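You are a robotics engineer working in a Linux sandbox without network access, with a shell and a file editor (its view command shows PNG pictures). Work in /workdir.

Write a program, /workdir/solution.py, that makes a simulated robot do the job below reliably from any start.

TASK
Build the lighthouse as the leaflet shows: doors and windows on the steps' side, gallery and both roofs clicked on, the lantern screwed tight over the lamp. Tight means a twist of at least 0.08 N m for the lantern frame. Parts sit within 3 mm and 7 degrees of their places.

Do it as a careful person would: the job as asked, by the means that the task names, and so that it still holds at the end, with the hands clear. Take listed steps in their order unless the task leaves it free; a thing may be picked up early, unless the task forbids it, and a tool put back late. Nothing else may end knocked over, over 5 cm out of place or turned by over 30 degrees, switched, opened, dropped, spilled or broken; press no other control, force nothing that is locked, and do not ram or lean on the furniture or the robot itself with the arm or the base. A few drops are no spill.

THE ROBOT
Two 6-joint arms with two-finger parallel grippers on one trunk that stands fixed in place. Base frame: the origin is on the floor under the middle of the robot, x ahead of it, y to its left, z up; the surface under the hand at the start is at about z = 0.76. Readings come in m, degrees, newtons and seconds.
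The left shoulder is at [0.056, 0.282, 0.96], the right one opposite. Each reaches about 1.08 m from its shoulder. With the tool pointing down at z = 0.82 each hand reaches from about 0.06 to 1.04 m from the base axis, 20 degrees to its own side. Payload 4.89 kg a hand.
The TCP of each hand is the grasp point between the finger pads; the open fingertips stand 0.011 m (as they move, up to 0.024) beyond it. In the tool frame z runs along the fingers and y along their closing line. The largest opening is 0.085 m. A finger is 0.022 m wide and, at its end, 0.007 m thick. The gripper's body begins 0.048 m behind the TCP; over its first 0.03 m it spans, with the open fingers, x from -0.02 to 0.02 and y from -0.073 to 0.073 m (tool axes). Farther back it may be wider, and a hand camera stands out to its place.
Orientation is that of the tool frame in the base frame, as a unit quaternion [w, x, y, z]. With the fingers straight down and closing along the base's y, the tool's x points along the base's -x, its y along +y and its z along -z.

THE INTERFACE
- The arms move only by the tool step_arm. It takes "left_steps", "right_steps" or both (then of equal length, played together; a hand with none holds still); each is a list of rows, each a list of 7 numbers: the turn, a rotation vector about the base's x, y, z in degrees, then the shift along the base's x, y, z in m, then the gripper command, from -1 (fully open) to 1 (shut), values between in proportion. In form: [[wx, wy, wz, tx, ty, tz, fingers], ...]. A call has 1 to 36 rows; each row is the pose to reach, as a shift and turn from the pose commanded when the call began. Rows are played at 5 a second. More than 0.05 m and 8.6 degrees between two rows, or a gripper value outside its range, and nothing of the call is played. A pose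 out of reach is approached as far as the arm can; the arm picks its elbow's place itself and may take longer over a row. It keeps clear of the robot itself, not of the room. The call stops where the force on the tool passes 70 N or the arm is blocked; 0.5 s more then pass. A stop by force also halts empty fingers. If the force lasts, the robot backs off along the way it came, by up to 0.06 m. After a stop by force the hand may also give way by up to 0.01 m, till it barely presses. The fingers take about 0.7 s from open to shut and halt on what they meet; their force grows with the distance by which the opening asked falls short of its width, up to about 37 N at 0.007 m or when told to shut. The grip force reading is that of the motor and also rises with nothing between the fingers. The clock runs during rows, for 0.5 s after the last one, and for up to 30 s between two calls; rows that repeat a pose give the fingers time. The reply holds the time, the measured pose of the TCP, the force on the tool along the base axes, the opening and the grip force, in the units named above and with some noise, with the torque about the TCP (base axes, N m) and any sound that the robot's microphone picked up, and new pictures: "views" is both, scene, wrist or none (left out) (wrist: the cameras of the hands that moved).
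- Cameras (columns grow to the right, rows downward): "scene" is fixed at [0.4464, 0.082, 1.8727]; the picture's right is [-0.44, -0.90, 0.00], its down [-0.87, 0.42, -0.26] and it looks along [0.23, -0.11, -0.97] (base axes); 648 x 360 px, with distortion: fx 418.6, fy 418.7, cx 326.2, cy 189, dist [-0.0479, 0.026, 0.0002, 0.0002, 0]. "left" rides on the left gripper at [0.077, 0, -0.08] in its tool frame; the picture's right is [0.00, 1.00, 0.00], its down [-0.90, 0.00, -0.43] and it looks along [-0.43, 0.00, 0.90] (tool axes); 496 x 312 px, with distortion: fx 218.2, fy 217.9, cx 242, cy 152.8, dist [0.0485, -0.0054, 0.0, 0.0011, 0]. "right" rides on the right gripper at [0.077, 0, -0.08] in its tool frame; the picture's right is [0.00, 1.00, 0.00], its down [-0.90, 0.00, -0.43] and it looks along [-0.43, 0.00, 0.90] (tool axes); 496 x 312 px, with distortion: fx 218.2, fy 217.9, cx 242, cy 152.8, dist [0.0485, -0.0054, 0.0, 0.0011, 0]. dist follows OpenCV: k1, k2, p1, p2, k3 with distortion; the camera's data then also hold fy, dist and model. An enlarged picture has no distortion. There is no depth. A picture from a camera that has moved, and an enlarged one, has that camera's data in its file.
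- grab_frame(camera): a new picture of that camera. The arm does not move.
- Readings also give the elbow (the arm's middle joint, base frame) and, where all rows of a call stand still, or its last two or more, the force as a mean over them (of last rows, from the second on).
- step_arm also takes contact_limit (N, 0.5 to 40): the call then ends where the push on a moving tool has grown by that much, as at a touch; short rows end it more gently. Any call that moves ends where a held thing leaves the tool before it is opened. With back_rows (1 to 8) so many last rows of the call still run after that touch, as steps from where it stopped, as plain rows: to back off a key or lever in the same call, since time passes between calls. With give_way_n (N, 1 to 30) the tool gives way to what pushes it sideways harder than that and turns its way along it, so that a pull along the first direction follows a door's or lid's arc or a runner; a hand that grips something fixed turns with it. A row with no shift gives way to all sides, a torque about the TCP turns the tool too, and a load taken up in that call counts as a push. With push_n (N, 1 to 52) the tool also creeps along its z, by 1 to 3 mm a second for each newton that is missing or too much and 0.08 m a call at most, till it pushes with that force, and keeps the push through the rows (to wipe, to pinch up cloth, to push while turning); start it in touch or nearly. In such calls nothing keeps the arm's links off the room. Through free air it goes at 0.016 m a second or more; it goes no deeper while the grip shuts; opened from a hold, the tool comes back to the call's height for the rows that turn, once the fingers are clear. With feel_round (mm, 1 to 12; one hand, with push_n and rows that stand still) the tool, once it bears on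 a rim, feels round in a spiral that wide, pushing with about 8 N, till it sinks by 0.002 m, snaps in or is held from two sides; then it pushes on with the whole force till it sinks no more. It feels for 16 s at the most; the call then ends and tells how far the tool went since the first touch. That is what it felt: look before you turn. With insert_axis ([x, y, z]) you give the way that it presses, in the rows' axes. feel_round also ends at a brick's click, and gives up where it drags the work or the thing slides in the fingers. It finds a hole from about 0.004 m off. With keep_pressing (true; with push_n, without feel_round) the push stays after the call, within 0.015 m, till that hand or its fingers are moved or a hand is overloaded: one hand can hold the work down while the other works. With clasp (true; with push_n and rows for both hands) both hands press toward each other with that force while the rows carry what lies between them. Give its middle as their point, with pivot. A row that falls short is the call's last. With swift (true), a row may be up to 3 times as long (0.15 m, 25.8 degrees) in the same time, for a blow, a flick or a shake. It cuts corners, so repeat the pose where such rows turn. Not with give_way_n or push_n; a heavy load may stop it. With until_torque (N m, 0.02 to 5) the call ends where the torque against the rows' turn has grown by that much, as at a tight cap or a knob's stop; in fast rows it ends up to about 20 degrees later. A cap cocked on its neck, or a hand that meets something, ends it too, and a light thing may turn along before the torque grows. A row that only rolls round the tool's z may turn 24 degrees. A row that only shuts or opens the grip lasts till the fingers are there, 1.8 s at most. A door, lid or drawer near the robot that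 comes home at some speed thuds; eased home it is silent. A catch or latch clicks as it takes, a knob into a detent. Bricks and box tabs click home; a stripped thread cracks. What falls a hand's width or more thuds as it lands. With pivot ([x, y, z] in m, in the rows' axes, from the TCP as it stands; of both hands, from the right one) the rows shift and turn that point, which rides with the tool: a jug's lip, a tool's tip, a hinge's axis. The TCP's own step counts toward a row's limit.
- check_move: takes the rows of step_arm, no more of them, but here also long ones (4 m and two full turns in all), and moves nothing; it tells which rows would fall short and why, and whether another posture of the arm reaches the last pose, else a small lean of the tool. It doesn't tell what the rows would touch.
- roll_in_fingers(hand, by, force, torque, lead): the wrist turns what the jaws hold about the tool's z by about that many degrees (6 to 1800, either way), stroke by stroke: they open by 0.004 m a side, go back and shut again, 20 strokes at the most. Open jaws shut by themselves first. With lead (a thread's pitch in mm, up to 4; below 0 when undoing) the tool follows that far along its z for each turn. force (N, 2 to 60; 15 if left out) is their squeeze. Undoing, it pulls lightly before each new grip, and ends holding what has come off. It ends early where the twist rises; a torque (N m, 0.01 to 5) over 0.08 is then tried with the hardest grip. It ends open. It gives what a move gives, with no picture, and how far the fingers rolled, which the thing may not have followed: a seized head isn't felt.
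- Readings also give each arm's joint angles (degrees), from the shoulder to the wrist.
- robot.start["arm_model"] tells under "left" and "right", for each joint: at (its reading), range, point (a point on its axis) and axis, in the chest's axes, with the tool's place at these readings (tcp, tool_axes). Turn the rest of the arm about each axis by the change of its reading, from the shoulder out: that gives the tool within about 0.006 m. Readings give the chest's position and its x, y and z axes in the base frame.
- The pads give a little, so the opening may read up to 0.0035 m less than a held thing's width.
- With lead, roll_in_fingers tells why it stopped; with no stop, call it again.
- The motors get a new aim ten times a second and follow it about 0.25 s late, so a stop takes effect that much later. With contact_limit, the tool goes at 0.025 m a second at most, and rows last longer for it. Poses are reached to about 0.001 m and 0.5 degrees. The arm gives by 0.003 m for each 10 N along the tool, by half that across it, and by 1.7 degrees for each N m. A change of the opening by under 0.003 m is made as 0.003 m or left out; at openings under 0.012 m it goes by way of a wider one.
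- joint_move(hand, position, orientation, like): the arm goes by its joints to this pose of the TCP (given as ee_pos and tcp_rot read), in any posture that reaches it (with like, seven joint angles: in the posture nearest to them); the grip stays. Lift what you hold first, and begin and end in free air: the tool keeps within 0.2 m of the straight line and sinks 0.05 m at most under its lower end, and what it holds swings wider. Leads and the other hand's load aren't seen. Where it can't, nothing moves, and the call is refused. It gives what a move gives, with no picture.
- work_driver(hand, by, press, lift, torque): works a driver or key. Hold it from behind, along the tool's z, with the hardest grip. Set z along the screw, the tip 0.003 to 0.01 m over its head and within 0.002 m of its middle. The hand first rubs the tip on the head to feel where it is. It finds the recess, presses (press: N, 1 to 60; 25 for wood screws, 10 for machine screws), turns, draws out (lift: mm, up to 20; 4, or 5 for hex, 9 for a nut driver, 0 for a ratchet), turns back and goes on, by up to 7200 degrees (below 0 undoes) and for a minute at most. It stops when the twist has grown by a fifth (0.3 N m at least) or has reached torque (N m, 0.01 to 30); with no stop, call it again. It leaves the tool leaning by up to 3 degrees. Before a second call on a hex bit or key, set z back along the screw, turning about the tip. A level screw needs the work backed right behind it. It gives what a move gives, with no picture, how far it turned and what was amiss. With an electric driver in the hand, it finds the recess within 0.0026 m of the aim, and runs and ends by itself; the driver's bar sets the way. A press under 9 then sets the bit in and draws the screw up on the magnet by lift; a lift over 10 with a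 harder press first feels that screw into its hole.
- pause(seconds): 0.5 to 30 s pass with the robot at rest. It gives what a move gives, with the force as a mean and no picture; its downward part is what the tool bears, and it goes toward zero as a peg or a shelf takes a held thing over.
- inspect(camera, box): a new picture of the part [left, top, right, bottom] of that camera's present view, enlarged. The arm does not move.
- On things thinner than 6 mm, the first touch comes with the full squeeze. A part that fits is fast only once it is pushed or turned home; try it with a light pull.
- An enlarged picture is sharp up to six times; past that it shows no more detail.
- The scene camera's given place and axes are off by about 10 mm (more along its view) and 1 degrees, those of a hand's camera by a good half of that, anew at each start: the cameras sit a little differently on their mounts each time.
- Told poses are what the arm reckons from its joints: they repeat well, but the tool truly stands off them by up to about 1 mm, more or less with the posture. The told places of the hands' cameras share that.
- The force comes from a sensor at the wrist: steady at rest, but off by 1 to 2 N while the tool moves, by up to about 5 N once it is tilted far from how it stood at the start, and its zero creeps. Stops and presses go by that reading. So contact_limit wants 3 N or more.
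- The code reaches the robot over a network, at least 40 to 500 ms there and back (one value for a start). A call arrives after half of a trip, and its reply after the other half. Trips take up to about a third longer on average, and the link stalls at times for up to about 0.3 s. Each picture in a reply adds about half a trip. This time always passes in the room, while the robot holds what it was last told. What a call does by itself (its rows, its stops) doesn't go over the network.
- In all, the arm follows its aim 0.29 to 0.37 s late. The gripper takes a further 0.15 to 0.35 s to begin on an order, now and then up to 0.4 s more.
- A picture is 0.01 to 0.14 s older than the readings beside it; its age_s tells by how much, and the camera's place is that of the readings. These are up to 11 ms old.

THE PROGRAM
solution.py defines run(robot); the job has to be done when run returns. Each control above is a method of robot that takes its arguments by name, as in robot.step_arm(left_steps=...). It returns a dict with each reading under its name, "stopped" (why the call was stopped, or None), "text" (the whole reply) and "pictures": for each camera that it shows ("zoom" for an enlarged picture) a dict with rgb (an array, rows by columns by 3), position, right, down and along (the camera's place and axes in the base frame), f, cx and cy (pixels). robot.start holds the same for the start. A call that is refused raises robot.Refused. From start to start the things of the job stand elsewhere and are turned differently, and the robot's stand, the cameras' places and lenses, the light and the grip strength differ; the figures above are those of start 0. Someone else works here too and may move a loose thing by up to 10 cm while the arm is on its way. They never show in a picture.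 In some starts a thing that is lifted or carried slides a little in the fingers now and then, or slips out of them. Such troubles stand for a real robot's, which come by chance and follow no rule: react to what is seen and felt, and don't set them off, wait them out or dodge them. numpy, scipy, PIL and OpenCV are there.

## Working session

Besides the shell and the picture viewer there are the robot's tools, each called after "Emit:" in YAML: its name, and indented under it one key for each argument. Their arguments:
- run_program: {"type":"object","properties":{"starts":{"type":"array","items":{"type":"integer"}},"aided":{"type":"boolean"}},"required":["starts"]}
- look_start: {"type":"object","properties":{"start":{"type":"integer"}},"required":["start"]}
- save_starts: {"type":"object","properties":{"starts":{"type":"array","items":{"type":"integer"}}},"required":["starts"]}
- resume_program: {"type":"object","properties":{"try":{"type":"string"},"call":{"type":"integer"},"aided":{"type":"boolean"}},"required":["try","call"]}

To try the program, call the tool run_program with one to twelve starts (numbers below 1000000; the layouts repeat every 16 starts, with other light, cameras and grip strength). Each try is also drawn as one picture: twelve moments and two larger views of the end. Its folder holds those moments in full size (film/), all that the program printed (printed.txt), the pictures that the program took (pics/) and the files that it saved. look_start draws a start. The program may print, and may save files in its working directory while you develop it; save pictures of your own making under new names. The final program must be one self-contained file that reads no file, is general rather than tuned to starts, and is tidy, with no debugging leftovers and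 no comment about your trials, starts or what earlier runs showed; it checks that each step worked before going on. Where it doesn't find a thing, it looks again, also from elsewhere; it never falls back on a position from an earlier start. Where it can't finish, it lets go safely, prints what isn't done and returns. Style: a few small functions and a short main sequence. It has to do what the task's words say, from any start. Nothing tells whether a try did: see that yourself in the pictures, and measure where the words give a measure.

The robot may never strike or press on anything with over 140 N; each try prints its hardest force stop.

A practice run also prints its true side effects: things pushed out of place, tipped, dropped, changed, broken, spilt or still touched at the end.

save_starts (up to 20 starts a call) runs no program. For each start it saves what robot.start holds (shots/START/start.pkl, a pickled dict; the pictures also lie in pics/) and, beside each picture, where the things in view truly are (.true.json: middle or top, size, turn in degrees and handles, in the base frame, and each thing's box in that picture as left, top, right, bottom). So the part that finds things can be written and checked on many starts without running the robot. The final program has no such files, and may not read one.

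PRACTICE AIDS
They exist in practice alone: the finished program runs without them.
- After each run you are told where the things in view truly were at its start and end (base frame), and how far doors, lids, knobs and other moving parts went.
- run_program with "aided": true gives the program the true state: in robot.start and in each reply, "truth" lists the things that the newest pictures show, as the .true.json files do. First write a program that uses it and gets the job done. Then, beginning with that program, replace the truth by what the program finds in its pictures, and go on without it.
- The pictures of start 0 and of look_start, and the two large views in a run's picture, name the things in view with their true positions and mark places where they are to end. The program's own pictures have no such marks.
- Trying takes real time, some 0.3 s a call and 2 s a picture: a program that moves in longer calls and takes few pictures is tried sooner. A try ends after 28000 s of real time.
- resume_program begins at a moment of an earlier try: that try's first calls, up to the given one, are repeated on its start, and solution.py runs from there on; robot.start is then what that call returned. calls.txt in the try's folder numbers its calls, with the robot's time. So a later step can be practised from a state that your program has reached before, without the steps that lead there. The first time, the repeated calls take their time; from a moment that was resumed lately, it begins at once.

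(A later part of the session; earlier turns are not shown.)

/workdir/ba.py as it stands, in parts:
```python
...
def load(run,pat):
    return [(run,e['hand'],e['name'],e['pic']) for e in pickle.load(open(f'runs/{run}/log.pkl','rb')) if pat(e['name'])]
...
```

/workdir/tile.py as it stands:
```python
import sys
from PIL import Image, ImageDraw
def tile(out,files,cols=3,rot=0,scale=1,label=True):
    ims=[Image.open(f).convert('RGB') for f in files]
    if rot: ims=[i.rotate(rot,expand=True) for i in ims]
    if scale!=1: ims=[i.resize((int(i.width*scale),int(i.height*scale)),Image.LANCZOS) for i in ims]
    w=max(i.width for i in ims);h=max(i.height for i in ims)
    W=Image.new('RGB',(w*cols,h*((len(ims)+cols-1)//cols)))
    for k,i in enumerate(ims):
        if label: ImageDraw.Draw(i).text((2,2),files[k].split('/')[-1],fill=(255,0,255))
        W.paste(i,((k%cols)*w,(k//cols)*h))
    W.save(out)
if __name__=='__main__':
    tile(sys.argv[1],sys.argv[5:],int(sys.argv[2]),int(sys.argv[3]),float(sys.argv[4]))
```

```bash
cd /workdir; sed -e 's/\["\(right\|left\) joints allow[^"]*"//' -e 's/the force on the tool changed by as much as was asked; the commanded pose now lies on the row.s line, as far along as the tool got/CONTACT/g' -e "s/{'name': 'lighthouse rock'.*//" runs/007_start0/printed.txt | cut -c1-420
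```

```text
1 corr [ 600.1 -199.6 1000.4] -0.0 [0.5, 0.0, 1.0] [0.01, 0.05, 0.01] 0.085 None ]
2 corr [ 600.1 -199.9 1000.3] -0.0 [0.2, -0.2, 0.9] [0.03, 0.0, 0.01] 0.085 None ]
3 corr [ 600.2 -199.9  999.2] -0.0 [-0.2, -0.3, 0.5] [0.02, -0.03, 0.02] 0.085 None ]
4 corr [ 599.7 -200.9 1000.1] -0.0 [-0.1, 0.2, 0.1] [-0.04, -0.01, 0.01] 0.085 None ]
5 corr [ 600.2 -199.7 1000.4] -0.0 [-0.6, -0.6, 0.0] [0.07, -0.08, 0.0] 0.085 None ]
6 corr [ 599.9 -200.   999.2] -0.0 [-0.3, -0.3, 0.2] [0.02, -0.04, 0.01] 0.085 None ]
7 down5 [ 599.9 -199.7  994.6] -0.0 [0.1, 0.0, 0.9] [-0.02, 0.02, -0.02] 0.085 None ]
8 down5 [ 599.7 -199.8  989.6] -0.0 [-0.1, 0.2, 0.7] [-0.06, -0.02, 0.01] 0.085 None ]
9 down5 [ 599.8 -199.9  984.5] -0.0 [0.0, -0.1, 0.8] [0.0, 0.0, 0.01] 0.085 None ]
10 down5 [ 599.9 -199.8  979.3] -0.0 [-0.6, 0.3, 0.8] [-0.06, -0.1, 0.02] 0.085 None ]
11 pure [ 599.9 -199.8  974.4] -0.0 [0.2, 0.0, 0.4] [0.0, 0.06, -0.02] 0.085 None ]
12 pure [ 600.  -199.7  969.4] -0.0 [-0.2, 0.3, 0.5] [-0.04, -0.01, -0.01] 0.085 None ]
13 pure cl [ 599.9 -199.6  964.2] -0.0 [-0.5, 0.3, 0.9] [-0.05, -0.07, 0.01] 0.085 None ]
14 pure cl [ 599.8 -199.7  959.2] -0.0 [0.2, 0.3, 0.6] [-0.05, 0.03, 0.01] 0.085 None ]
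15 tiny [ 599.8 -199.7  959.5] -0.0 [0.2, 0.1, 0.7] [-0.03, 0.03, 0.0] 0.085 None ]
16 tiny [ 600.5 -200.2  959.3] -0.0 [-0.1, 0.2, 0.4] [-0.03, 0.0, 0.0] 0.085 None ]
===== cottage
21 at [ 734.7 -407.9  797.8] 125.0 [-0.3, -0.1, 0.6] [0.01, -0.04, -0.01] 0.0566 None ]
22 shut [ 734.5 -407.8  798. ] 125.0 [0.0, -0.3, 0.8] [0.04, 0.0, 0.0] 0.0402 None ]
23 lift [ 735.1 -408.2  866.5] 125.0 [0.1, -0.3, -0.6] [0.05, 0.01, 0.01] 0.0402 None ]
28 over [740.3  87.5 837.9] 32.6 [0.0, 0.0, -0.2] [-0.04, -0.03, 0.0] 0.0402 None ]
goal [740.    87.93 813.  ]
30 touch [740.2  88.7 823.1] 33.1 [-0.4, 0.3, 1.7] [0.0, 0.02, 0.0] 0.0402 stopped in row 8 (right hand): CONTACT , "stopped in row 8 (right hand): CONTACT"]
31 push [739.9  88.8 822.6] 33.1 [-4.2, 0.4, 7.7] [0.05, 0.11, -0.02] 0.0402 None ]
32 push [739.8  88.7 822.3] 33.1 [-4.5, 0.4, 7.7] [0.05, 0.11, -0.02] 0.0402 None ]
34 open [739.6  88.8 822.3] 33.1 [-0.3, 0.1, 0.5] [-0.01, -0.04, -0.02] 0.0523 None ]
{'name': 'cottage', 'centre': [0.738, 0.089, 0.803], 'size': [0.056, 0.04, 0.038], 'yaw': 33.0, 'tilt': 0, 'foot_top_z': [0.784, 0.822]} 
===== cottage roof
42 at [ 726.8 -319.9  789.1] -112.8 [0.2, -0.1, 0.6] [-0.01, 0.02, 0.02] 0.0784 None ]
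43 shut [ 726.4 -319.7  792.6] -112.8 [-2.3, -0.4, 8.7] [-0.04, 0.06, -0.02] 0.0 None ]
44 lift [ 726.9 -320.   856.2] -112.8 [-0.2, 0.0, -0.1] [-0.01, -0.03, 0.0] 0.0 stopped in row 2 (right hand): the held thing left the tool; the commanded pose is now the measured one , 'stopped in row 2 (right hand): the held thing left the tool; the commanded pose is now the measured one']
49 over [739.9  87.7 862.7] -57.0 [0.6, -0.3, 0.2] [0.01, 0.07, 0.0] 0.0 None ]
goal [739.73  87.55 837.6 ]
51 touch [739.8  87.7 845.7] -57.0 [0.0, -0.1, 1.8] [-0.01, 0.05, 0.01] 0.0 stopped in row 9 (right hand): CONTACT , "stopped in row 9 (right hand): CONTACT"]
52 push [739.7  87.7 845.6] -57.0 [-5.4, -4.0, 24.2] [-0.06, 0.22, 0.0] 0.0 None ]
53 push [739.7  87.7 845.6] -57.0 [-5.5, -4.0, 24.3] [-0.05, 0.19, 0.03] 0.0 None ]
55 open [739.3  88.2 845.6] -57.0 [0.5, 0.0, 0.4] [-0.01, 0.05, -0.01] 0.0741 None ]
{'name': 'cottage roof', 'centre': [0.645, -0.281, 0.781], 'size': [0.062, 0.048, 0.025], 'yaw': 156.0, 'tilt': 0, 'foot_top_z': [0.769, 0.794]} 
===== brick plinth
63 at [740.4 389.1 794.2] -65.0 [0.4, 0.1, -0.3] [-0.03, 0.05, 0.0] 0.0733 None ]
64 shut [740.3 389.2 794.4] -65.0 [0.6, 0.5, -0.2] [-0.09, 0.08, 0.01] 0.0566 None ]
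65 lift [740.2 389.3 864.5] -65.0 [0.6, -0.3, -0.6] [0.03, 0.07, 0.0] 0.0566 None ]
70 over [668.3  41.  834. ] 33.0 [0.0, -0.3, -0.7] [0.05, 0.0, 0.0] 0.0566 None ]
goal [668.38  41.22 809.4 ]
72 touch [669.1  41.9 820.5] 33.0 [-0.5, 1.1, -0.5] [-0.04, -0.01, 0.01] 0.0566 stopped in row 7 (left hand): CONTACT , "stopped in row 7 (left hand): CONTACT"]
73 push [668.7  42.8 819.3] 33.2 [-3.7, 5.5, 8.6] [0.19, 0.13, 0.06] 0.0566 None ]
74 push [668.4  43.  810.5] 33.1 [-2.6, 4.4, 1.9] [0.09, 0.04, 0.02] 0.0566 None ]
76 open [668.4  43.1 810.2] 33.1 [-0.2, 0.2, 0.4] [-0.03, -0.03, 0.0] 0.0686 None ]
{'name': 'brick plinth', 'centre': [0.667, 0.042, 0.805], 'size': [0.056, 0.056, 0.042], 'yaw': 33.0, 'tilt': 0, 'foot_top_z': [0.784, 0.826]} 
===== wide tower drum
85 at [734.7 284.5 815.7] -76.9 [0.1, 0.2, 0.0] [-0.06, 0.01, 0.0] 0.0655 None ]
86 shut [734.7 284.9 815.7] -76.9 [0.6, 1.1, 1.8] [0.0, 0.01, -0.01] 0.0491 None ]
87 lift [734.8 285.  884. ] -76.9 [0.1, 0.8, -1.4] [-0.11, 0.02, 0.0] 0.0491 None ]
92 over [668.3  41.7 886.2] 77.0 [0.0, 0.2, -0.7] [-0.04, -0.01, 0.01] 0.0491 None ]
goal [668.33  41.27 860.7 ]
94 touch [668.6  41.8 871.3] 77.0 [-0.8, 1.6, -0.2] [-0.12, 0.03, -0.01] 0.0491 stopped in row 8 (left hand): CONTACT , "stopped in row 8 (left hand): CONTACT"]
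95 push [668.3  41.6 861.3] 77.1 [-2.5, 4.6, 7.0] [0.04, 0.18, 0.04] 0.0495 None ]
96 push [668.3  41.6 861.2] 77.1 [-2.4, 4.5, 6.9] [0.05, 0.17, 0.04] 0.0495 None ]
98 open [668.1  41.9 861.2] 77.1 [-0.3, 0.1, -0.3] [-0.03, -0.06, 0.02] 0.062 None ]
{'name': 'wide tower drum', 'centre': [0.667, 0.041, 0.846], 'size': [0.053, 0.053, 0.064], 'yaw': 33.0, 'tilt': 0, 'foot_top_z': [0.814, 0.878]} 
===== middle tower drum
106 at [638.5 276.9 816.5] 83.5 [0.1, 0.8, -0.4] [-0.13, 0.04, 0.03] 0.0589 None ]
107 shut [638.5 276.9 816.7] 83.5 [0.1, 1.0, 2.3] [-0.13, 0.11, 0.02] 0.0429 None ]
108 lift [638.3 277.  885.3] 84.1 [-0.5, 0.4, -0.5] [-0.04, -0.06, 0.01] 0.0429 None ]
113 over [669.3  41.3 938.6] -84.1 [-0.1, 0.4, -0.9] [-0.06, -0.01, 0.01] 0.0429 None ]
goal [668.46  41.26 913.7 ]
115 touch [668.7  42.1 924.1] -84.0 [0.0, 0.4, -0.4] [-0.04, 0.05, 0.01] 0.0429 stopped in row 7 (left hand): CONTACT , "stopped in row 7 (left hand): CONTACT"]
116 push [668.2  41.6 913.7] -84.1 [-2.0, 2.4, 6.4] [-0.13, -0.01, 0.01] 0.0429 None ]
117 push [668.2  41.8 913.6] -84.1 [-1.8, 2.3, 7.8] [-0.09, 0.02, 0.01] 0.0429 None ]
119 open [668.2  41.9 913.7] -84.0 [-0.3, 0.5, -0.1] [-0.09, -0.04, 0.0] 0.0562 None ]
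{'name': 'middle tower drum', 'centre': [0.667, 0.041, 0.898], 'size': [0.046, 0.046, 0.064], 'yaw': 33.0, 'tilt': 0, 'foot_top_z': [0.866, 0.93]} 
===== narrow tower drum
127 at [648.1 495.6 817.6] -67.6 [0.1, 0.1, 0.3] [-0.02, 0.01, 0.01] 0.053 None ]
128 shut [648.1 495.9 817.2] -67.6 [-0.2, 0.4, -0.6] [-0.08, -0.03, 0.01] 0.0355 None ]
129 lift [647.8 496.1 886.6] -67.6 [0.3, 0.8, -0.9] [-0.12, 0.04, 0.0] 0.0355 None ]
134 over [668.5  41.4 990.3] 67.6 [-0.3, 0.1, -0.4] [-0.03, -0.04, 0.01] 0.0355 None ]
goal [668.68  41.26 966.2 ]
136 touch [668.5  41.3 966.2] 67.6 [0.0, 0.2, 0.8] [0.06, 0.07, 0.01] 0.0355 stopped in row 11 (left hand): CONTACT , "stopped in row 11 (left hand): CONTACT"]
137 push [668.5  41.4 966. ] 67.6 [-0.6, 0.8, 8.2] [0.07, 0.18, 0.01] 0.0355 None ]
138 push [668.6  41.4 966. ] 67.6 [-0.7, 1.1, 8.3] [0.02, 0.15, 0.01] 0.0355 None ]
140 open [668.5  41.5 966.1] 67.6 [0.6, 0.4, 0.1] [-0.07, 0.08, 0.01] 0.0491 None ]
{'name': 'narrow tower drum', 'centre': [0.668, 0.04, 0.949], 'size': [0.04, 0.04, 0.062], 'yaw': 33.0, 'tilt': 0, 'foot_top_z': [0.918, 0.98]} 
===== gallery
148 at [ 718.2 -148.   796.7] 0.3 [0.1, 0.2, 0.9] [-0.04, 0.0, 0.03] 0.071 None ]
149 shut [ 718.1 -148.   796.9] 0.3 [0.2, 0.2, 0.8] [-0.04, 0.03, 0.02] 0.0542 None ]
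150 lift [ 717.8 -147.8  865.2] -0.2 [0.3, 0.4, -0.1] [-0.07, 0.02, 0.0] 0.0542 None ]
155 over [ 668.    41.3 1022.8] 0.2 [0.1, 0.6, 0.5] [-0.11, 0.0, -0.02] 0.0542 None ]
goal [668.55  41.33 997.9 ]
157 touch [669.1  41.7 999.2] -0.2 [-0.3, 0.3, 1.5] [-0.09, -0.03, 0.03] 0.0542 stopped in row 10 (right hand): CONTACT , "stopped in row 10 (right hand): CONTACT"]
158 push [669.5  42.1 997.3] -0.2 [-0.8, -0.1, 24.8] [-0.19, 0.14, 0.01] 0.0542 None , 'heard: snap']
159 push [669.6  42.2 997.3] -0.2 [-0.4, -0.2, 24.7] [-0.12, 0.1, 0.01] 0.0542 None ]
161 open [669.4  42.  997.7] -0.2 [0.7, 0.5, 0.2] [-0.08, 0.08, 0.0] 0.0675 None ]
{'name': 'gallery', 'centre': [0.668, 0.042, 0.983], 'size': [0.055, 0.055, 0.026], 'yaw': 118.0, 'tilt': 0, 'foot_top_z': [0.97, 0.996]} 
===== little lamp
169 at [ 657.  -346.2  808.9] 0.3 [0.4, 0.9, 0.9] [-0.13, 0.04, -0.02] 0.0324 None ]
170 shut [ 657.1 -346.4  808.9] 0.3 [0.1, 0.6, 0.5] [-0.1, 0.02, -0.02] 0.0156 None ]
171 lift [ 656.5 -347.4  878.1] -0.2 [0.0, 1.0, -0.3] [-0.16, -0.01, -0.01] 0.0156 None ]
176 over [ 668.1   42.  1050.8] -0.2 [0.2, 0.8, 0.4] [-0.12, 0.0, 0.01] 0.0156 None ]
goal [ 668.56   41.45 1025.9 ]
178 touch [ 668.3   41.8 1022.7] 0.3 [0.2, 0.5, 1.5] [-0.08, 0.06, -0.01] 0.0156 stopped in row 11 (right hand): CONTACT , "stopped in row 11 (right hand): CONTACT"]
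179 push [ 668.6   41.8 1022.7] 0.3 [-0.3, 0.4, 3.3] [-0.07, 0.02, -0.01] 0.0156 None ]
180 push [ 668.3   41.7 1022.7] 0.3 [-0.2, 0.3, 3.3] [-0.07, -0.02, -0.01] 0.0156 None ]
182 open [ 669.5   41.3 1021.7] 0.3 [-0.2, 0.4, 0.3] [-0.06, -0.04, 0.0] 0.0277 None ]
{'name': 'little lamp', 'centre': [0.669, 0.042, 1.002], 'size': [0.016, 0.016, 0.037], 'yaw': 44.0, 'tilt': 0, 'foot_top_z': [0.983, 1.02]} 
===== lantern frame
190 at [ 812.2 -393.   804.4] -0.1 [0.0, 0.4, 0.7] [-0.07, 0.0, 0.01] 0.0495 None ]
191 shut [ 812.  -392.9  804.5] -0.2 [-0.2, 0.6, 0.6] [-0.09, -0.04, 0.01] 0.0324 None ]
192 lift [ 812.3 -393.2  874.1] 0.3 [-0.1, 0.6, -0.3] [-0.11, -0.03, 0.01] 0.0324 None ]
197 over [ 668.7   40.7 1070.2] 0.3 [0.1, 0.4, 0.4] [-0.08, 0.01, 0.01] 0.0324 None ]
goal [ 668.45   41.14 1025.5 ]
199 touch [ 668.4   41.6 1029.9] -0.2 [0.0, 0.6, 1.3] [-0.11, -0.03, 0.02] 0.0324 stopped in row 17 (right hand): CONTACT , "stopped in row 17 (right hand): CONTACT"]
200 push [ 668.5   41.7 1029.9] -0.2 [-0.2, 0.5, 4.4] [-0.13, -0.02, 0.01] 0.0324 None ]
201 push [ 668.5   41.8 1029.8] -0.2 [-0.2, 0.2, 4.7] [-0.09, -0.02, 0.01] 0.0324 None ]
203 turn [ 668.5   41.5 1029.7] -39.8 [-0.2, 0.7, 4.9] [-0.19, -0.01, -0.02] 0.0324 None ]
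204 turn [ 668.1   41.4 1029.5] -79.9 [-0.4, 0.6, 4.0] [-0.11, 0.01, 0.03] 0.0324 None ]
205 turn [ 667.9   41.6 1029.4] -119.9 [-0.5, 0.1, 4.4] [-0.06, 0.04, 0.01] 0.0324 None ]
206 roll [ 668.1   42.3 1026.9] -119.9 [0.1, 0.7, -0.1] [-0.11, 0.01, 0.0] 0.0484 None ['fingers rolled: 900.0', 'strokes: 6']
208 roll [ 667.6   42.3 1027.3] -26.8 [0.3, 0.5, 0.0] [-0.09, 0.04, 0.02] 0.0484 the twist at the wrist rose to the torque asked for ['fingers rolled: 81.0', 'strokes: 3', 'stopped: the twist at the wrist rose to the torque asked for']
210 open [ 667.6   42.3 1027.3] -26.8 [0.2, 0.6, -0.2] [-0.1, 0.01, 0.02] 0.0456 None ]
{'name': 'lantern frame', 'centre': [0.667, 0.042, 1.008], 'size': [0.033, 0.031, 0.036], 'yaw': 165.0, 'tilt': 0, 'foot_top_z': [0.99, 1.026]} 
===== pointed lantern roof
218 at [ 734.4 -220.6  792.6] 0.2 [0.4, 0.4, -0.1] [-0.04, 0.04, -0.01] 0.0577 None ]
219 shut [ 734.4 -220.7  792.6] 0.1 [0.6, 0.3, 0.0] [-0.04, 0.05, 0.0] 0.041 None ]
220 lift [ 734.1 -221.1  862.9] -0.5 [0.0, 0.4, -0.7] [-0.06, -0.01, -0.01] 0.041 None ]
225 over [ 669.2   40.7 1068.5] 0.6 [-0.1, 0.0, 0.1] [0.0, 0.0, 0.0] 0.041 None ]
goal [ 668.85   41.17 1043.6 ]
227 touch [ 668.4   41.6 1049.8] -0.1 [0.0, 0.5, 1.4] [-0.07, -0.02, -0.01] 0.041 stopped in row 9 (right hand): CONTACT , "stopped in row 9 (right hand): CONTACT"]
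228 push [ 668.8   41.8 1044.3] -0.0 [-0.1, 0.8, 20.3] [0.15, 0.01, 0.02] 0.0413 None ]
229 push [ 668.8   41.5 1042.3] -0.1 [0.4, 0.1, 23.9] [0.02, -0.03, 0.0] 0.0413 None ]
231 open [ 668.5   41.3 1044.2] -0.1 [0.5, 0.4, -0.1] [-0.05, 0.06, -0.01] 0.0526 None ]
{'name': 'pointed lantern roof', 'centre': [0.669, 0.039, 1.042], 'size': [0.041, 0.041, 0.036], 'yaw': 15.0, 'tilt': 8, 'foot_top_z': [1.02, 1.063]} 
```

View /workdir/runs/007_start0/film.png

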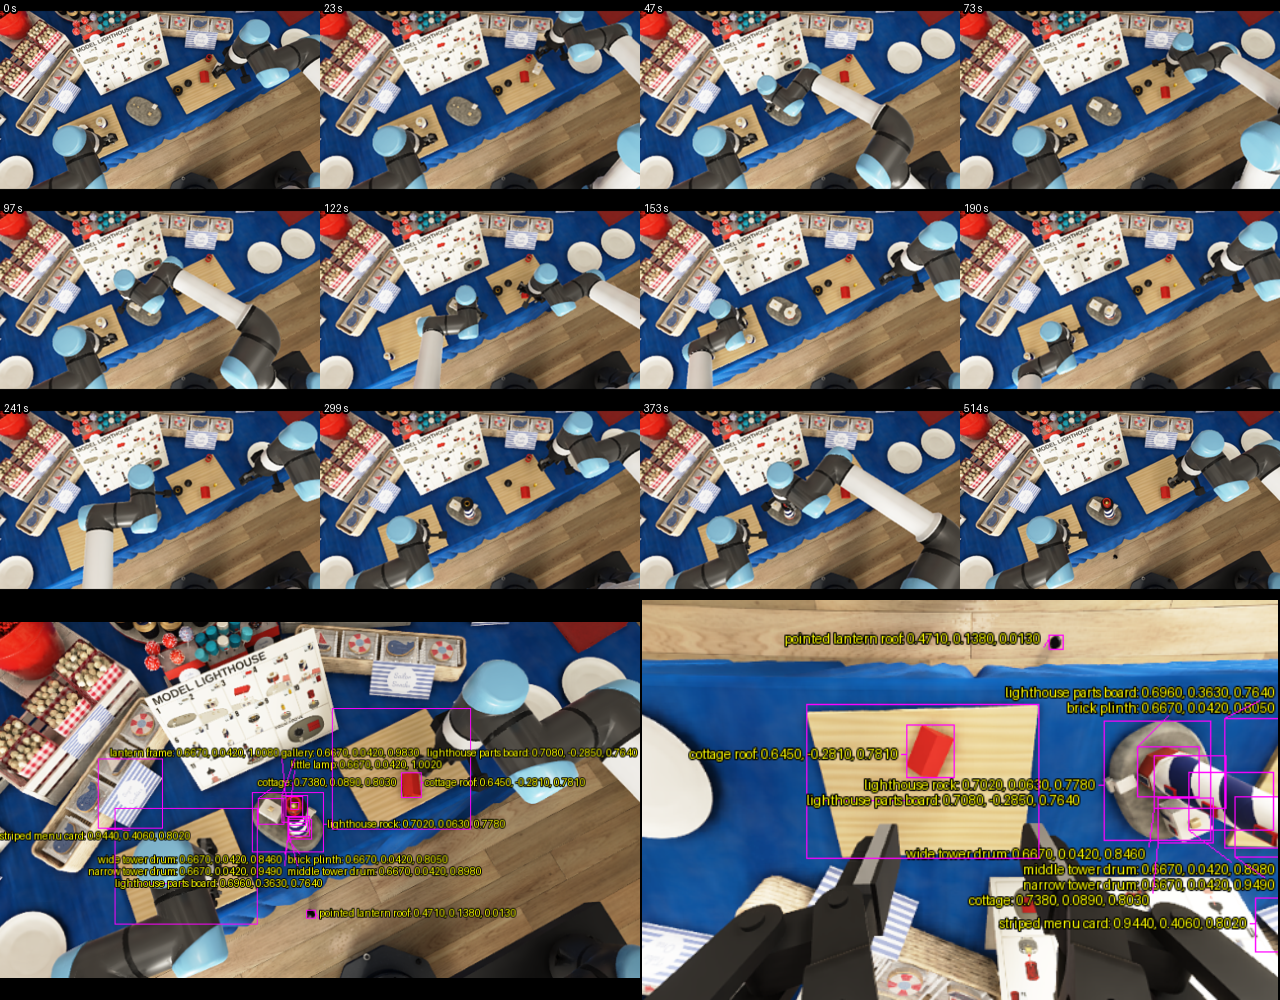

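```bash
cd /workdir; R=runs/007_start0; python3 tile.py v/a.png 4 0 0.9 $R/pointed_lantern_roof_{1,2,3,4}.png $R/lantern_frame_{1,2,r0,4}.png $R/little_lamp_{1,2,3,4}.png $R/gallery_{1,2,3,4}.png; python3 tile.py v/b.png 3 0 1.2 runs/006_start0/{pointed_lantern_roof,lantern_frame,gallery}_{under,side}.png; python3 - <<'E'
import pickle
for e in pickle.load(open('runs/007_start0/log.pkl','rb')):
    if 'frame' in e['name'] or 'pointed' in e['name'] or 'cottage_roof' in e['name']:
        print(e['name'],[(t['name'][:9],t['centre'],t['yaw'],t['tilt']) for t in e['truth'] if 'board' not in t['name'] and 'rock' not in t['name']])
E
```

```text
cottage_roof_0 [('brick pli', [0.74, 0.389, 0.79], -65.0, 0), ('wide towe', [0.735, 0.285, 0.801], -121.0, 0), ('middle to', [0.638, 0.277, 0.801], -159.0, 0), ('narrow to', [0.648, 0.496, 0.8], -102.0, 0), ('little la', [0.657, -0.347, 0.787], 44.0, 0), ('cottage', [0.738, 0.089, 0.803], 33.0, 0), ('gallery', [0.718, -0.148, 0.782], 119.0, 0), ('lantern f', [0.812, -0.393, 0.787], -173.0, 0), ('pointed l', [0.734, -0.221, 0.787], 16.0, 0), ('cottage r', [0.727, -0.32, 0.781], 157.0, 0), ('striped m', [0.927, -0.404, 0.799], -121.0, 51), ('wrapped w', [1.004, -0.435, 0.831], -119.0, 0), ('wrapped w', [1.004, -0.435, 0.813], -119.0, 0), ('wrapped l', [0.944, -0.537, 0.831], -119.0, 0)]
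cottage_roof_1 [('brick pli', [0.74, 0.389, 0.79], -65.0, 0), ('wide towe', [0.735, 0.285, 0.801], -121.0, 0), ('middle to', [0.638, 0.277, 0.801], -159.0, 0), ('narrow to', [0.648, 0.496, 0.8], -102.0, 0), ('little la', [0.657, -0.347, 0.787], 44.0, 0), ('cottage', [0.738, 0.089, 0.803], 33.0, 0), ('gallery', [0.718, -0.148, 0.782], 119.0, 0), ('lantern f', [0.812, -0.393, 0.787], -173.0, 0), ('pointed l', [0.734, -0.221, 0.787], 16.0, 0), ('cottage r', [0.645, -0.281, 0.781], 156.0, 0), ('striped m', [0.927, -0.404, 0.799], -121.0, 51), ('wrapped w', [1.004, -0.435, 0.831], -119.0, 0), ('wrapped w', [1.004, -0.435, 0.813], -119.0, 0), ('wrapped l', [0.944, -0.537, 0.831], -119.0, 0)]
cottage_roof_2 [('brick pli', [0.74, 0.389, 0.79], -65.0, 0), ('wide towe', [0.735, 0.285, 0.801], -121.0, 0), ('middle to', [0.638, 0.277, 0.801], -159.0, 0), ('narrow to', [0.648, 0.496, 0.8], -102.0, 0), ('little la', [0.657, -0.347, 0.787], 44.0, 0), ('cottage', [0.738, 0.089, 0.803], 33.0, 0), ('gallery', [0.718, -0.148, 0.782], 119.0, 0), ('lantern f', [0.812, -0.393, 0.787], -173.0, 0), ('pointed l', [0.734, -0.221, 0.787], 16.0, 0), ('cottage r', [0.645, -0.281, 0.781], 156.0, 0), ('leaflet', [0.98, 0.03, 0.893], -90.0, 0), ('striped m', [0.944, 0.406, 0.802], -55.0, 59), ('wrapped l', [1.103, 0.306, 0.831], -54.0, 0)]
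cottage_roof_3 [('brick pli', [0.74, 0.389, 0.79], -65.0, 0), ('wide towe', [0.735, 0.285, 0.801], -121.0, 0), ('middle to', [0.638, 0.277, 0.801], -159.0, 0), ('narrow to', [0.648, 0.496, 0.8], -102.0, 0), ('little la', [0.657, -0.347, 0.787], 44.0, 0), ('cottage', [0.738, 0.089, 0.803], 33.0, 0), ('gallery', [0.718, -0.148, 0.782], 119.0, 0), ('lantern f', [0.812, -0.393, 0.787], -173.0, 0), ('pointed l', [0.734, -0.221, 0.787], 16.0, 0), ('cottage r', [0.645, -0.281, 0.781], 156.0, 0), ('leaflet', [0.98, 0.03, 0.893], -90.0, 0), ('striped m', [0.944, 0.406, 0.802], -55.0, 59), ('wrapped l', [1.103, 0.306, 0.831], -54.0, 0)]
cottage_roof_4 [('brick pli', [0.74, 0.389, 0.79], -65.0, 0), ('wide towe', [0.735, 0.285, 0.801], -121.0, 0), ('middle to', [0.638, 0.277, 0.801], -159.0, 0), ('narrow to', [0.648, 0.496, 0.8], -102.0, 0), ('little la', [0.657, -0.347, 0.787], 44.0, 0), ('cottage', [0.738, 0.089, 0.803], 33.0, 0), ('gallery', [0.718, -0.148, 0.782], 119.0, 0), ('lantern f', [0.812, -0.393, 0.787], -173.0, 0), ('pointed l', [0.734, -0.221, 0.787], 16.0, 0), ('cottage r', [0.645, -0.281, 0.781], 156.0, 0), ('leaflet', [0.98, 0.03, 0.893], -90.0, 0), ('striped m', [0.944, 0.406, 0.802], -55.0, 59), ('wrapped l', [1.103, 0.306, 0.831], -54.0, 0)]
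lantern_frame_0 [('brick pli', [0.667, 0.042, 0.805], 33.0, 0), ('wide towe', [0.668, 0.042, 0.846], 33.0, 0), ('middle to', [0.668, 0.041, 0.898], 33.0, 0), ('narrow to', [0.669, 0.042, 0.949], 33.0, 0), ('little la', [0.669, 0.042, 1.002], 44.0, 0), ('cottage', [0.738, 0.089, 0.803], 33.0, 0), ('gallery', [0.669, 0.042, 0.983], 118.0, 0), ('lantern f', [0.812, -0.393, 0.787], -173.0, 0), ('pointed l', [0.734, -0.221, 0.787], 16.0, 0), ('cottage r', [0.645, -0.281, 0.781], 156.0, 0), ('striped m', [0.927, -0.404, 0.799], -121.0, 51), ('wrapped l', [0.944, -0.537, 0.831], -119.0, 0), ('wrapped w', [1.004, -0.435, 0.831], -119.0, 0), ('wrapped l', [0.945, -0.536, 0.813], -122.0, 0)]
lantern_frame_1 [('brick pli', [0.667, 0.042, 0.805], 33.0, 0), ('wide towe', [0.668, 0.042, 0.846], 33.0, 0), ('middle to', [0.668, 0.041, 0.898], 33.0, 0), ('narrow to', [0.669, 0.042, 0.949], 33.0, 0), ('little la', [0.669, 0.042, 1.002], 44.0, 0), ('cottage', [0.738, 0.089, 0.803], 33.0, 0), ('gallery', [0.669, 0.042, 0.983], 118.0, 0), ('lantern f', [0.812, -0.393, 0.857], -173.0, 1), ('pointed l', [0.734, -0.221, 0.787], 16.0, 0), ('cottage r', [0.645, -0.281, 0.781], 156.0, 0), ('striped m', [0.927, -0.404, 0.799], -121.0, 51), ('wrapped l', [0.944, -0.537, 0.831], -119.0, 0), ('wrapped w', [1.004, -0.435, 0.831], -119.0, 0), ('wrapped l', [0.945, -0.536, 0.813], -122.0, 0)]
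lantern_frame_2 [('brick pli', [0.667, 0.042, 0.805], 33.0, 0), ('wide towe', [0.668, 0.042, 0.846], 33.0, 0), ('middle to', [0.668, 0.041, 0.898], 33.0, 0), ('narrow to', [0.669, 0.042, 0.949], 33.0, 0), ('little la', [0.669, 0.042, 1.002], 44.0, 0), ('cottage', [0.738, 0.089, 0.803], 33.0, 0), ('gallery', [0.669, 0.042, 0.983], 118.0, 0), ('lantern f', [0.668, 0.04, 1.053], -173.0, 1), ('pointed l', [0.734, -0.221, 0.787], 16.0, 0), ('cottage r', [0.645, -0.281, 0.781], 156.0, 0), ('leaflet', [0.98, 0.03, 0.893], -90.0, 0), ('striped m', [0.944, 0.406, 0.802], -55.0, 59)]
lantern_frame_3 [('brick pli', [0.667, 0.042, 0.805], 33.0, 0), ('wide towe', [0.668, 0.042, 0.846], 33.0, 0), ('middle to', [0.669, 0.042, 0.898], 33.0, 0), ('narrow to', [0.668, 0.042, 0.949], 33.0, 0), ('little la', [0.668, 0.041, 1.002], 40.0, 0), ('cottage', [0.738, 0.089, 0.803], 33.0, 0), ('gallery', [0.668, 0.042, 0.983], 118.0, 0), ('lantern f', [0.668, 0.042, 1.013], -174.0, 0), ('pointed l', [0.734, -0.221, 0.787], 16.0, 0), ('cottage r', [0.645, -0.281, 0.781], 156.0, 0), ('leaflet', [0.98, 0.03, 0.893], -90.0, 0), ('striped m', [0.944, 0.406, 0.802], -55.0, 59)]
lantern_frame_r0 [('brick pli', [0.668, 0.042, 0.805], 32.0, 0), ('wide towe', [0.668, 0.042, 0.846], 30.0, 0), ('middle to', [0.668, 0.042, 0.898], 26.0, 0), ('narrow to', [0.668, 0.042, 0.949], 22.0, 0), ('little la', [0.668, 0.042, 1.002], 29.0, 0), ('cottage', [0.738, 0.089, 0.803], 33.0, 0), ('gallery', [0.668, 0.042, 0.983], 107.0, 0), ('lantern f', [0.668, 0.042, 1.008], -112.0, 0), ('pointed l', [0.734, -0.221, 0.787], 16.0, 0), ('cottage r', [0.645, -0.281, 0.781], 156.0, 0), ('leaflet', [0.98, 0.03, 0.893], -90.0, 0), ('striped m', [0.944, 0.406, 0.802], -55.0, 59)]
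lantern_frame_r1 [('brick pli', [0.667, 0.042, 0.805], 29.0, 0), ('wide towe', [0.667, 0.042, 0.846], 25.0, 0), ('middle to', [0.667, 0.042, 0.898], 21.0, 0), ('narrow to', [0.667, 0.042, 0.949], 18.0, 0), ('little la', [0.668, 0.042, 1.002], 18.0, 0), ('cottage', [0.738, 0.089, 0.803], 33.0, 0), ('gallery', [0.667, 0.042, 0.983], 96.0, 0), ('lantern f', [0.667, 0.042, 1.008], 165.0, 0), ('pointed l', [0.734, -0.221, 0.787], 16.0, 0), ('cottage r', [0.645, -0.281, 0.781], 156.0, 0), ('leaflet', [0.98, 0.03, 0.893], -90.0, 0), ('striped m', [0.944, 0.406, 0.802], -55.0, 59)]
lantern_frame_4 [('brick pli', [0.667, 0.042, 0.805], 29.0, 0), ('wide towe', [0.667, 0.042, 0.846], 25.0, 0), ('middle to', [0.667, 0.042, 0.898], 21.0, 0), ('narrow to', [0.667, 0.042, 0.949], 18.0, 0), ('little la', [0.668, 0.042, 1.002], 18.0, 0), ('cottage', [0.738, 0.089, 0.803], 33.0, 0), ('gallery', [0.667, 0.042, 0.983], 96.0, 0), ('lantern f', [0.667, 0.042, 1.008], 165.0, 0), ('pointed l', [0.734, -0.221, 0.787], 16.0, 0), ('cottage r', [0.645, -0.281, 0.781], 156.0, 0), ('leaflet', [0.98, 0.03, 0.893], -90.0, 0), ('striped m', [0.944, 0.406, 0.802], -55.0, 59)]
pointed_lantern_roof_0 [('brick pli', [0.667, 0.042, 0.805], 29.0, 0), ('wide towe', [0.667, 0.042, 0.846], 25.0, 0), ('middle to', [0.667, 0.042, 0.898], 21.0, 0), ('narrow to', [0.667, 0.042, 0.949], 18.0, 0), ('little la', [0.668, 0.042, 1.002], 18.0, 0), ('cottage', [0.738, 0.089, 0.803], 33.0, 0), ('gallery', [0.667, 0.042, 0.983], 96.0, 0), ('lantern f', [0.667, 0.042, 1.008], 165.0, 0), ('pointed l', [0.734, -0.221, 0.787], 16.0, 0), ('cottage r', [0.645, -0.281, 0.781], 156.0, 0), ('striped m', [0.927, -0.404, 0.799], -121.0, 51), ('leaflet', [0.98, 0.03, 0.893], -90.0, 0), ('wrapped w', [1.004, -0.435, 0.831], -119.0, 0)]
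pointed_lantern_roof_1 [('brick pli', [0.667, 0.042, 0.805], 29.0, 0), ('wide towe', [0.667, 0.042, 0.846], 25.0, 0), ('middle to', [0.667, 0.042, 0.898], 21.0, 0), ('narrow to', [0.667, 0.042, 0.949], 18.0, 0), ('little la', [0.668, 0.042, 1.002], 18.0, 0), ('cottage', [0.738, 0.089, 0.803], 33.0, 0), ('gallery', [0.667, 0.042, 0.983], 96.0, 0), ('lantern f', [0.667, 0.042, 1.008], 165.0, 0), ('pointed l', [0.733, -0.221, 0.858], 15.0, 1), ('cottage r', [0.645, -0.281, 0.781], 156.0, 0), ('striped m', [0.927, -0.404, 0.799], -121.0, 51), ('leaflet', [0.98, 0.03, 0.893], -90.0, 0), ('wrapped w', [1.004, -0.435, 0.831], -119.0, 0)]
pointed_lantern_roof_2 [('brick pli', [0.667, 0.042, 0.805], 29.0, 0), ('wide towe', [0.667, 0.042, 0.846], 25.0, 0), ('middle to', [0.667, 0.042, 0.898], 21.0, 0), ('narrow to', [0.667, 0.042, 0.949], 18.0, 0), ('little la', [0.668, 0.042, 1.002], 18.0, 0), ('cottage', [0.738, 0.089, 0.803], 33.0, 0), ('gallery', [0.667, 0.042, 0.983], 96.0, 0), ('lantern f', [0.667, 0.042, 1.008], 165.0, 0), ('pointed l', [0.669, 0.041, 1.064], 16.0, 1), ('cottage r', [0.645, -0.281, 0.781], 156.0, 0), ('leaflet', [0.98, 0.03, 0.893], -90.0, 0), ('striped m', [0.944, 0.406, 0.802], -55.0, 59)]
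pointed_lantern_roof_3 [('brick pli', [0.667, 0.042, 0.805], 29.0, 0), ('wide towe', [0.667, 0.043, 0.846], 25.0, 0), ('middle to', [0.667, 0.043, 0.898], 22.0, 0), ('narrow to', [0.667, 0.043, 0.949], 18.0, 0), ('little la', [0.668, 0.043, 1.001], 18.0, 0), ('cottage', [0.738, 0.089, 0.803], 33.0, 0), ('gallery', [0.668, 0.043, 0.983], 96.0, 0), ('lantern f', [0.668, 0.043, 1.008], 165.0, 0), ('pointed l', [0.669, 0.039, 1.041], 14.0, 12), ('cottage r', [0.645, -0.281, 0.781], 156.0, 0), ('leaflet', [0.98, 0.03, 0.893], -90.0, 0), ('striped m', [0.944, 0.406, 0.802], -55.0, 59)]
pointed_lantern_roof_4 [('brick pli', [0.667, 0.042, 0.805], 29.0, 0), ('wide towe', [0.667, 0.042, 0.846], 25.0, 0), ('middle to', [0.667, 0.042, 0.898], 22.0, 0), ('narrow to', [0.667, 0.042, 0.949], 18.0, 0), ('little la', [0.668, 0.042, 1.002], 19.0, 0), ('cottage', [0.738, 0.089, 0.803], 33.0, 0), ('gallery', [0.667, 0.042, 0.983], 96.0, 0), ('lantern f', [0.667, 0.042, 1.008], 165.0, 0), ('pointed l', [0.669, 0.039, 1.042], 15.0, 8), ('cottage r', [0.645, -0.281, 0.781], 156.0, 0), ('leaflet', [0.98, 0.03, 0.893], -90.0, 0), ('striped m', [0.944, 0.406, 0.802], -55.0, 59)]
```

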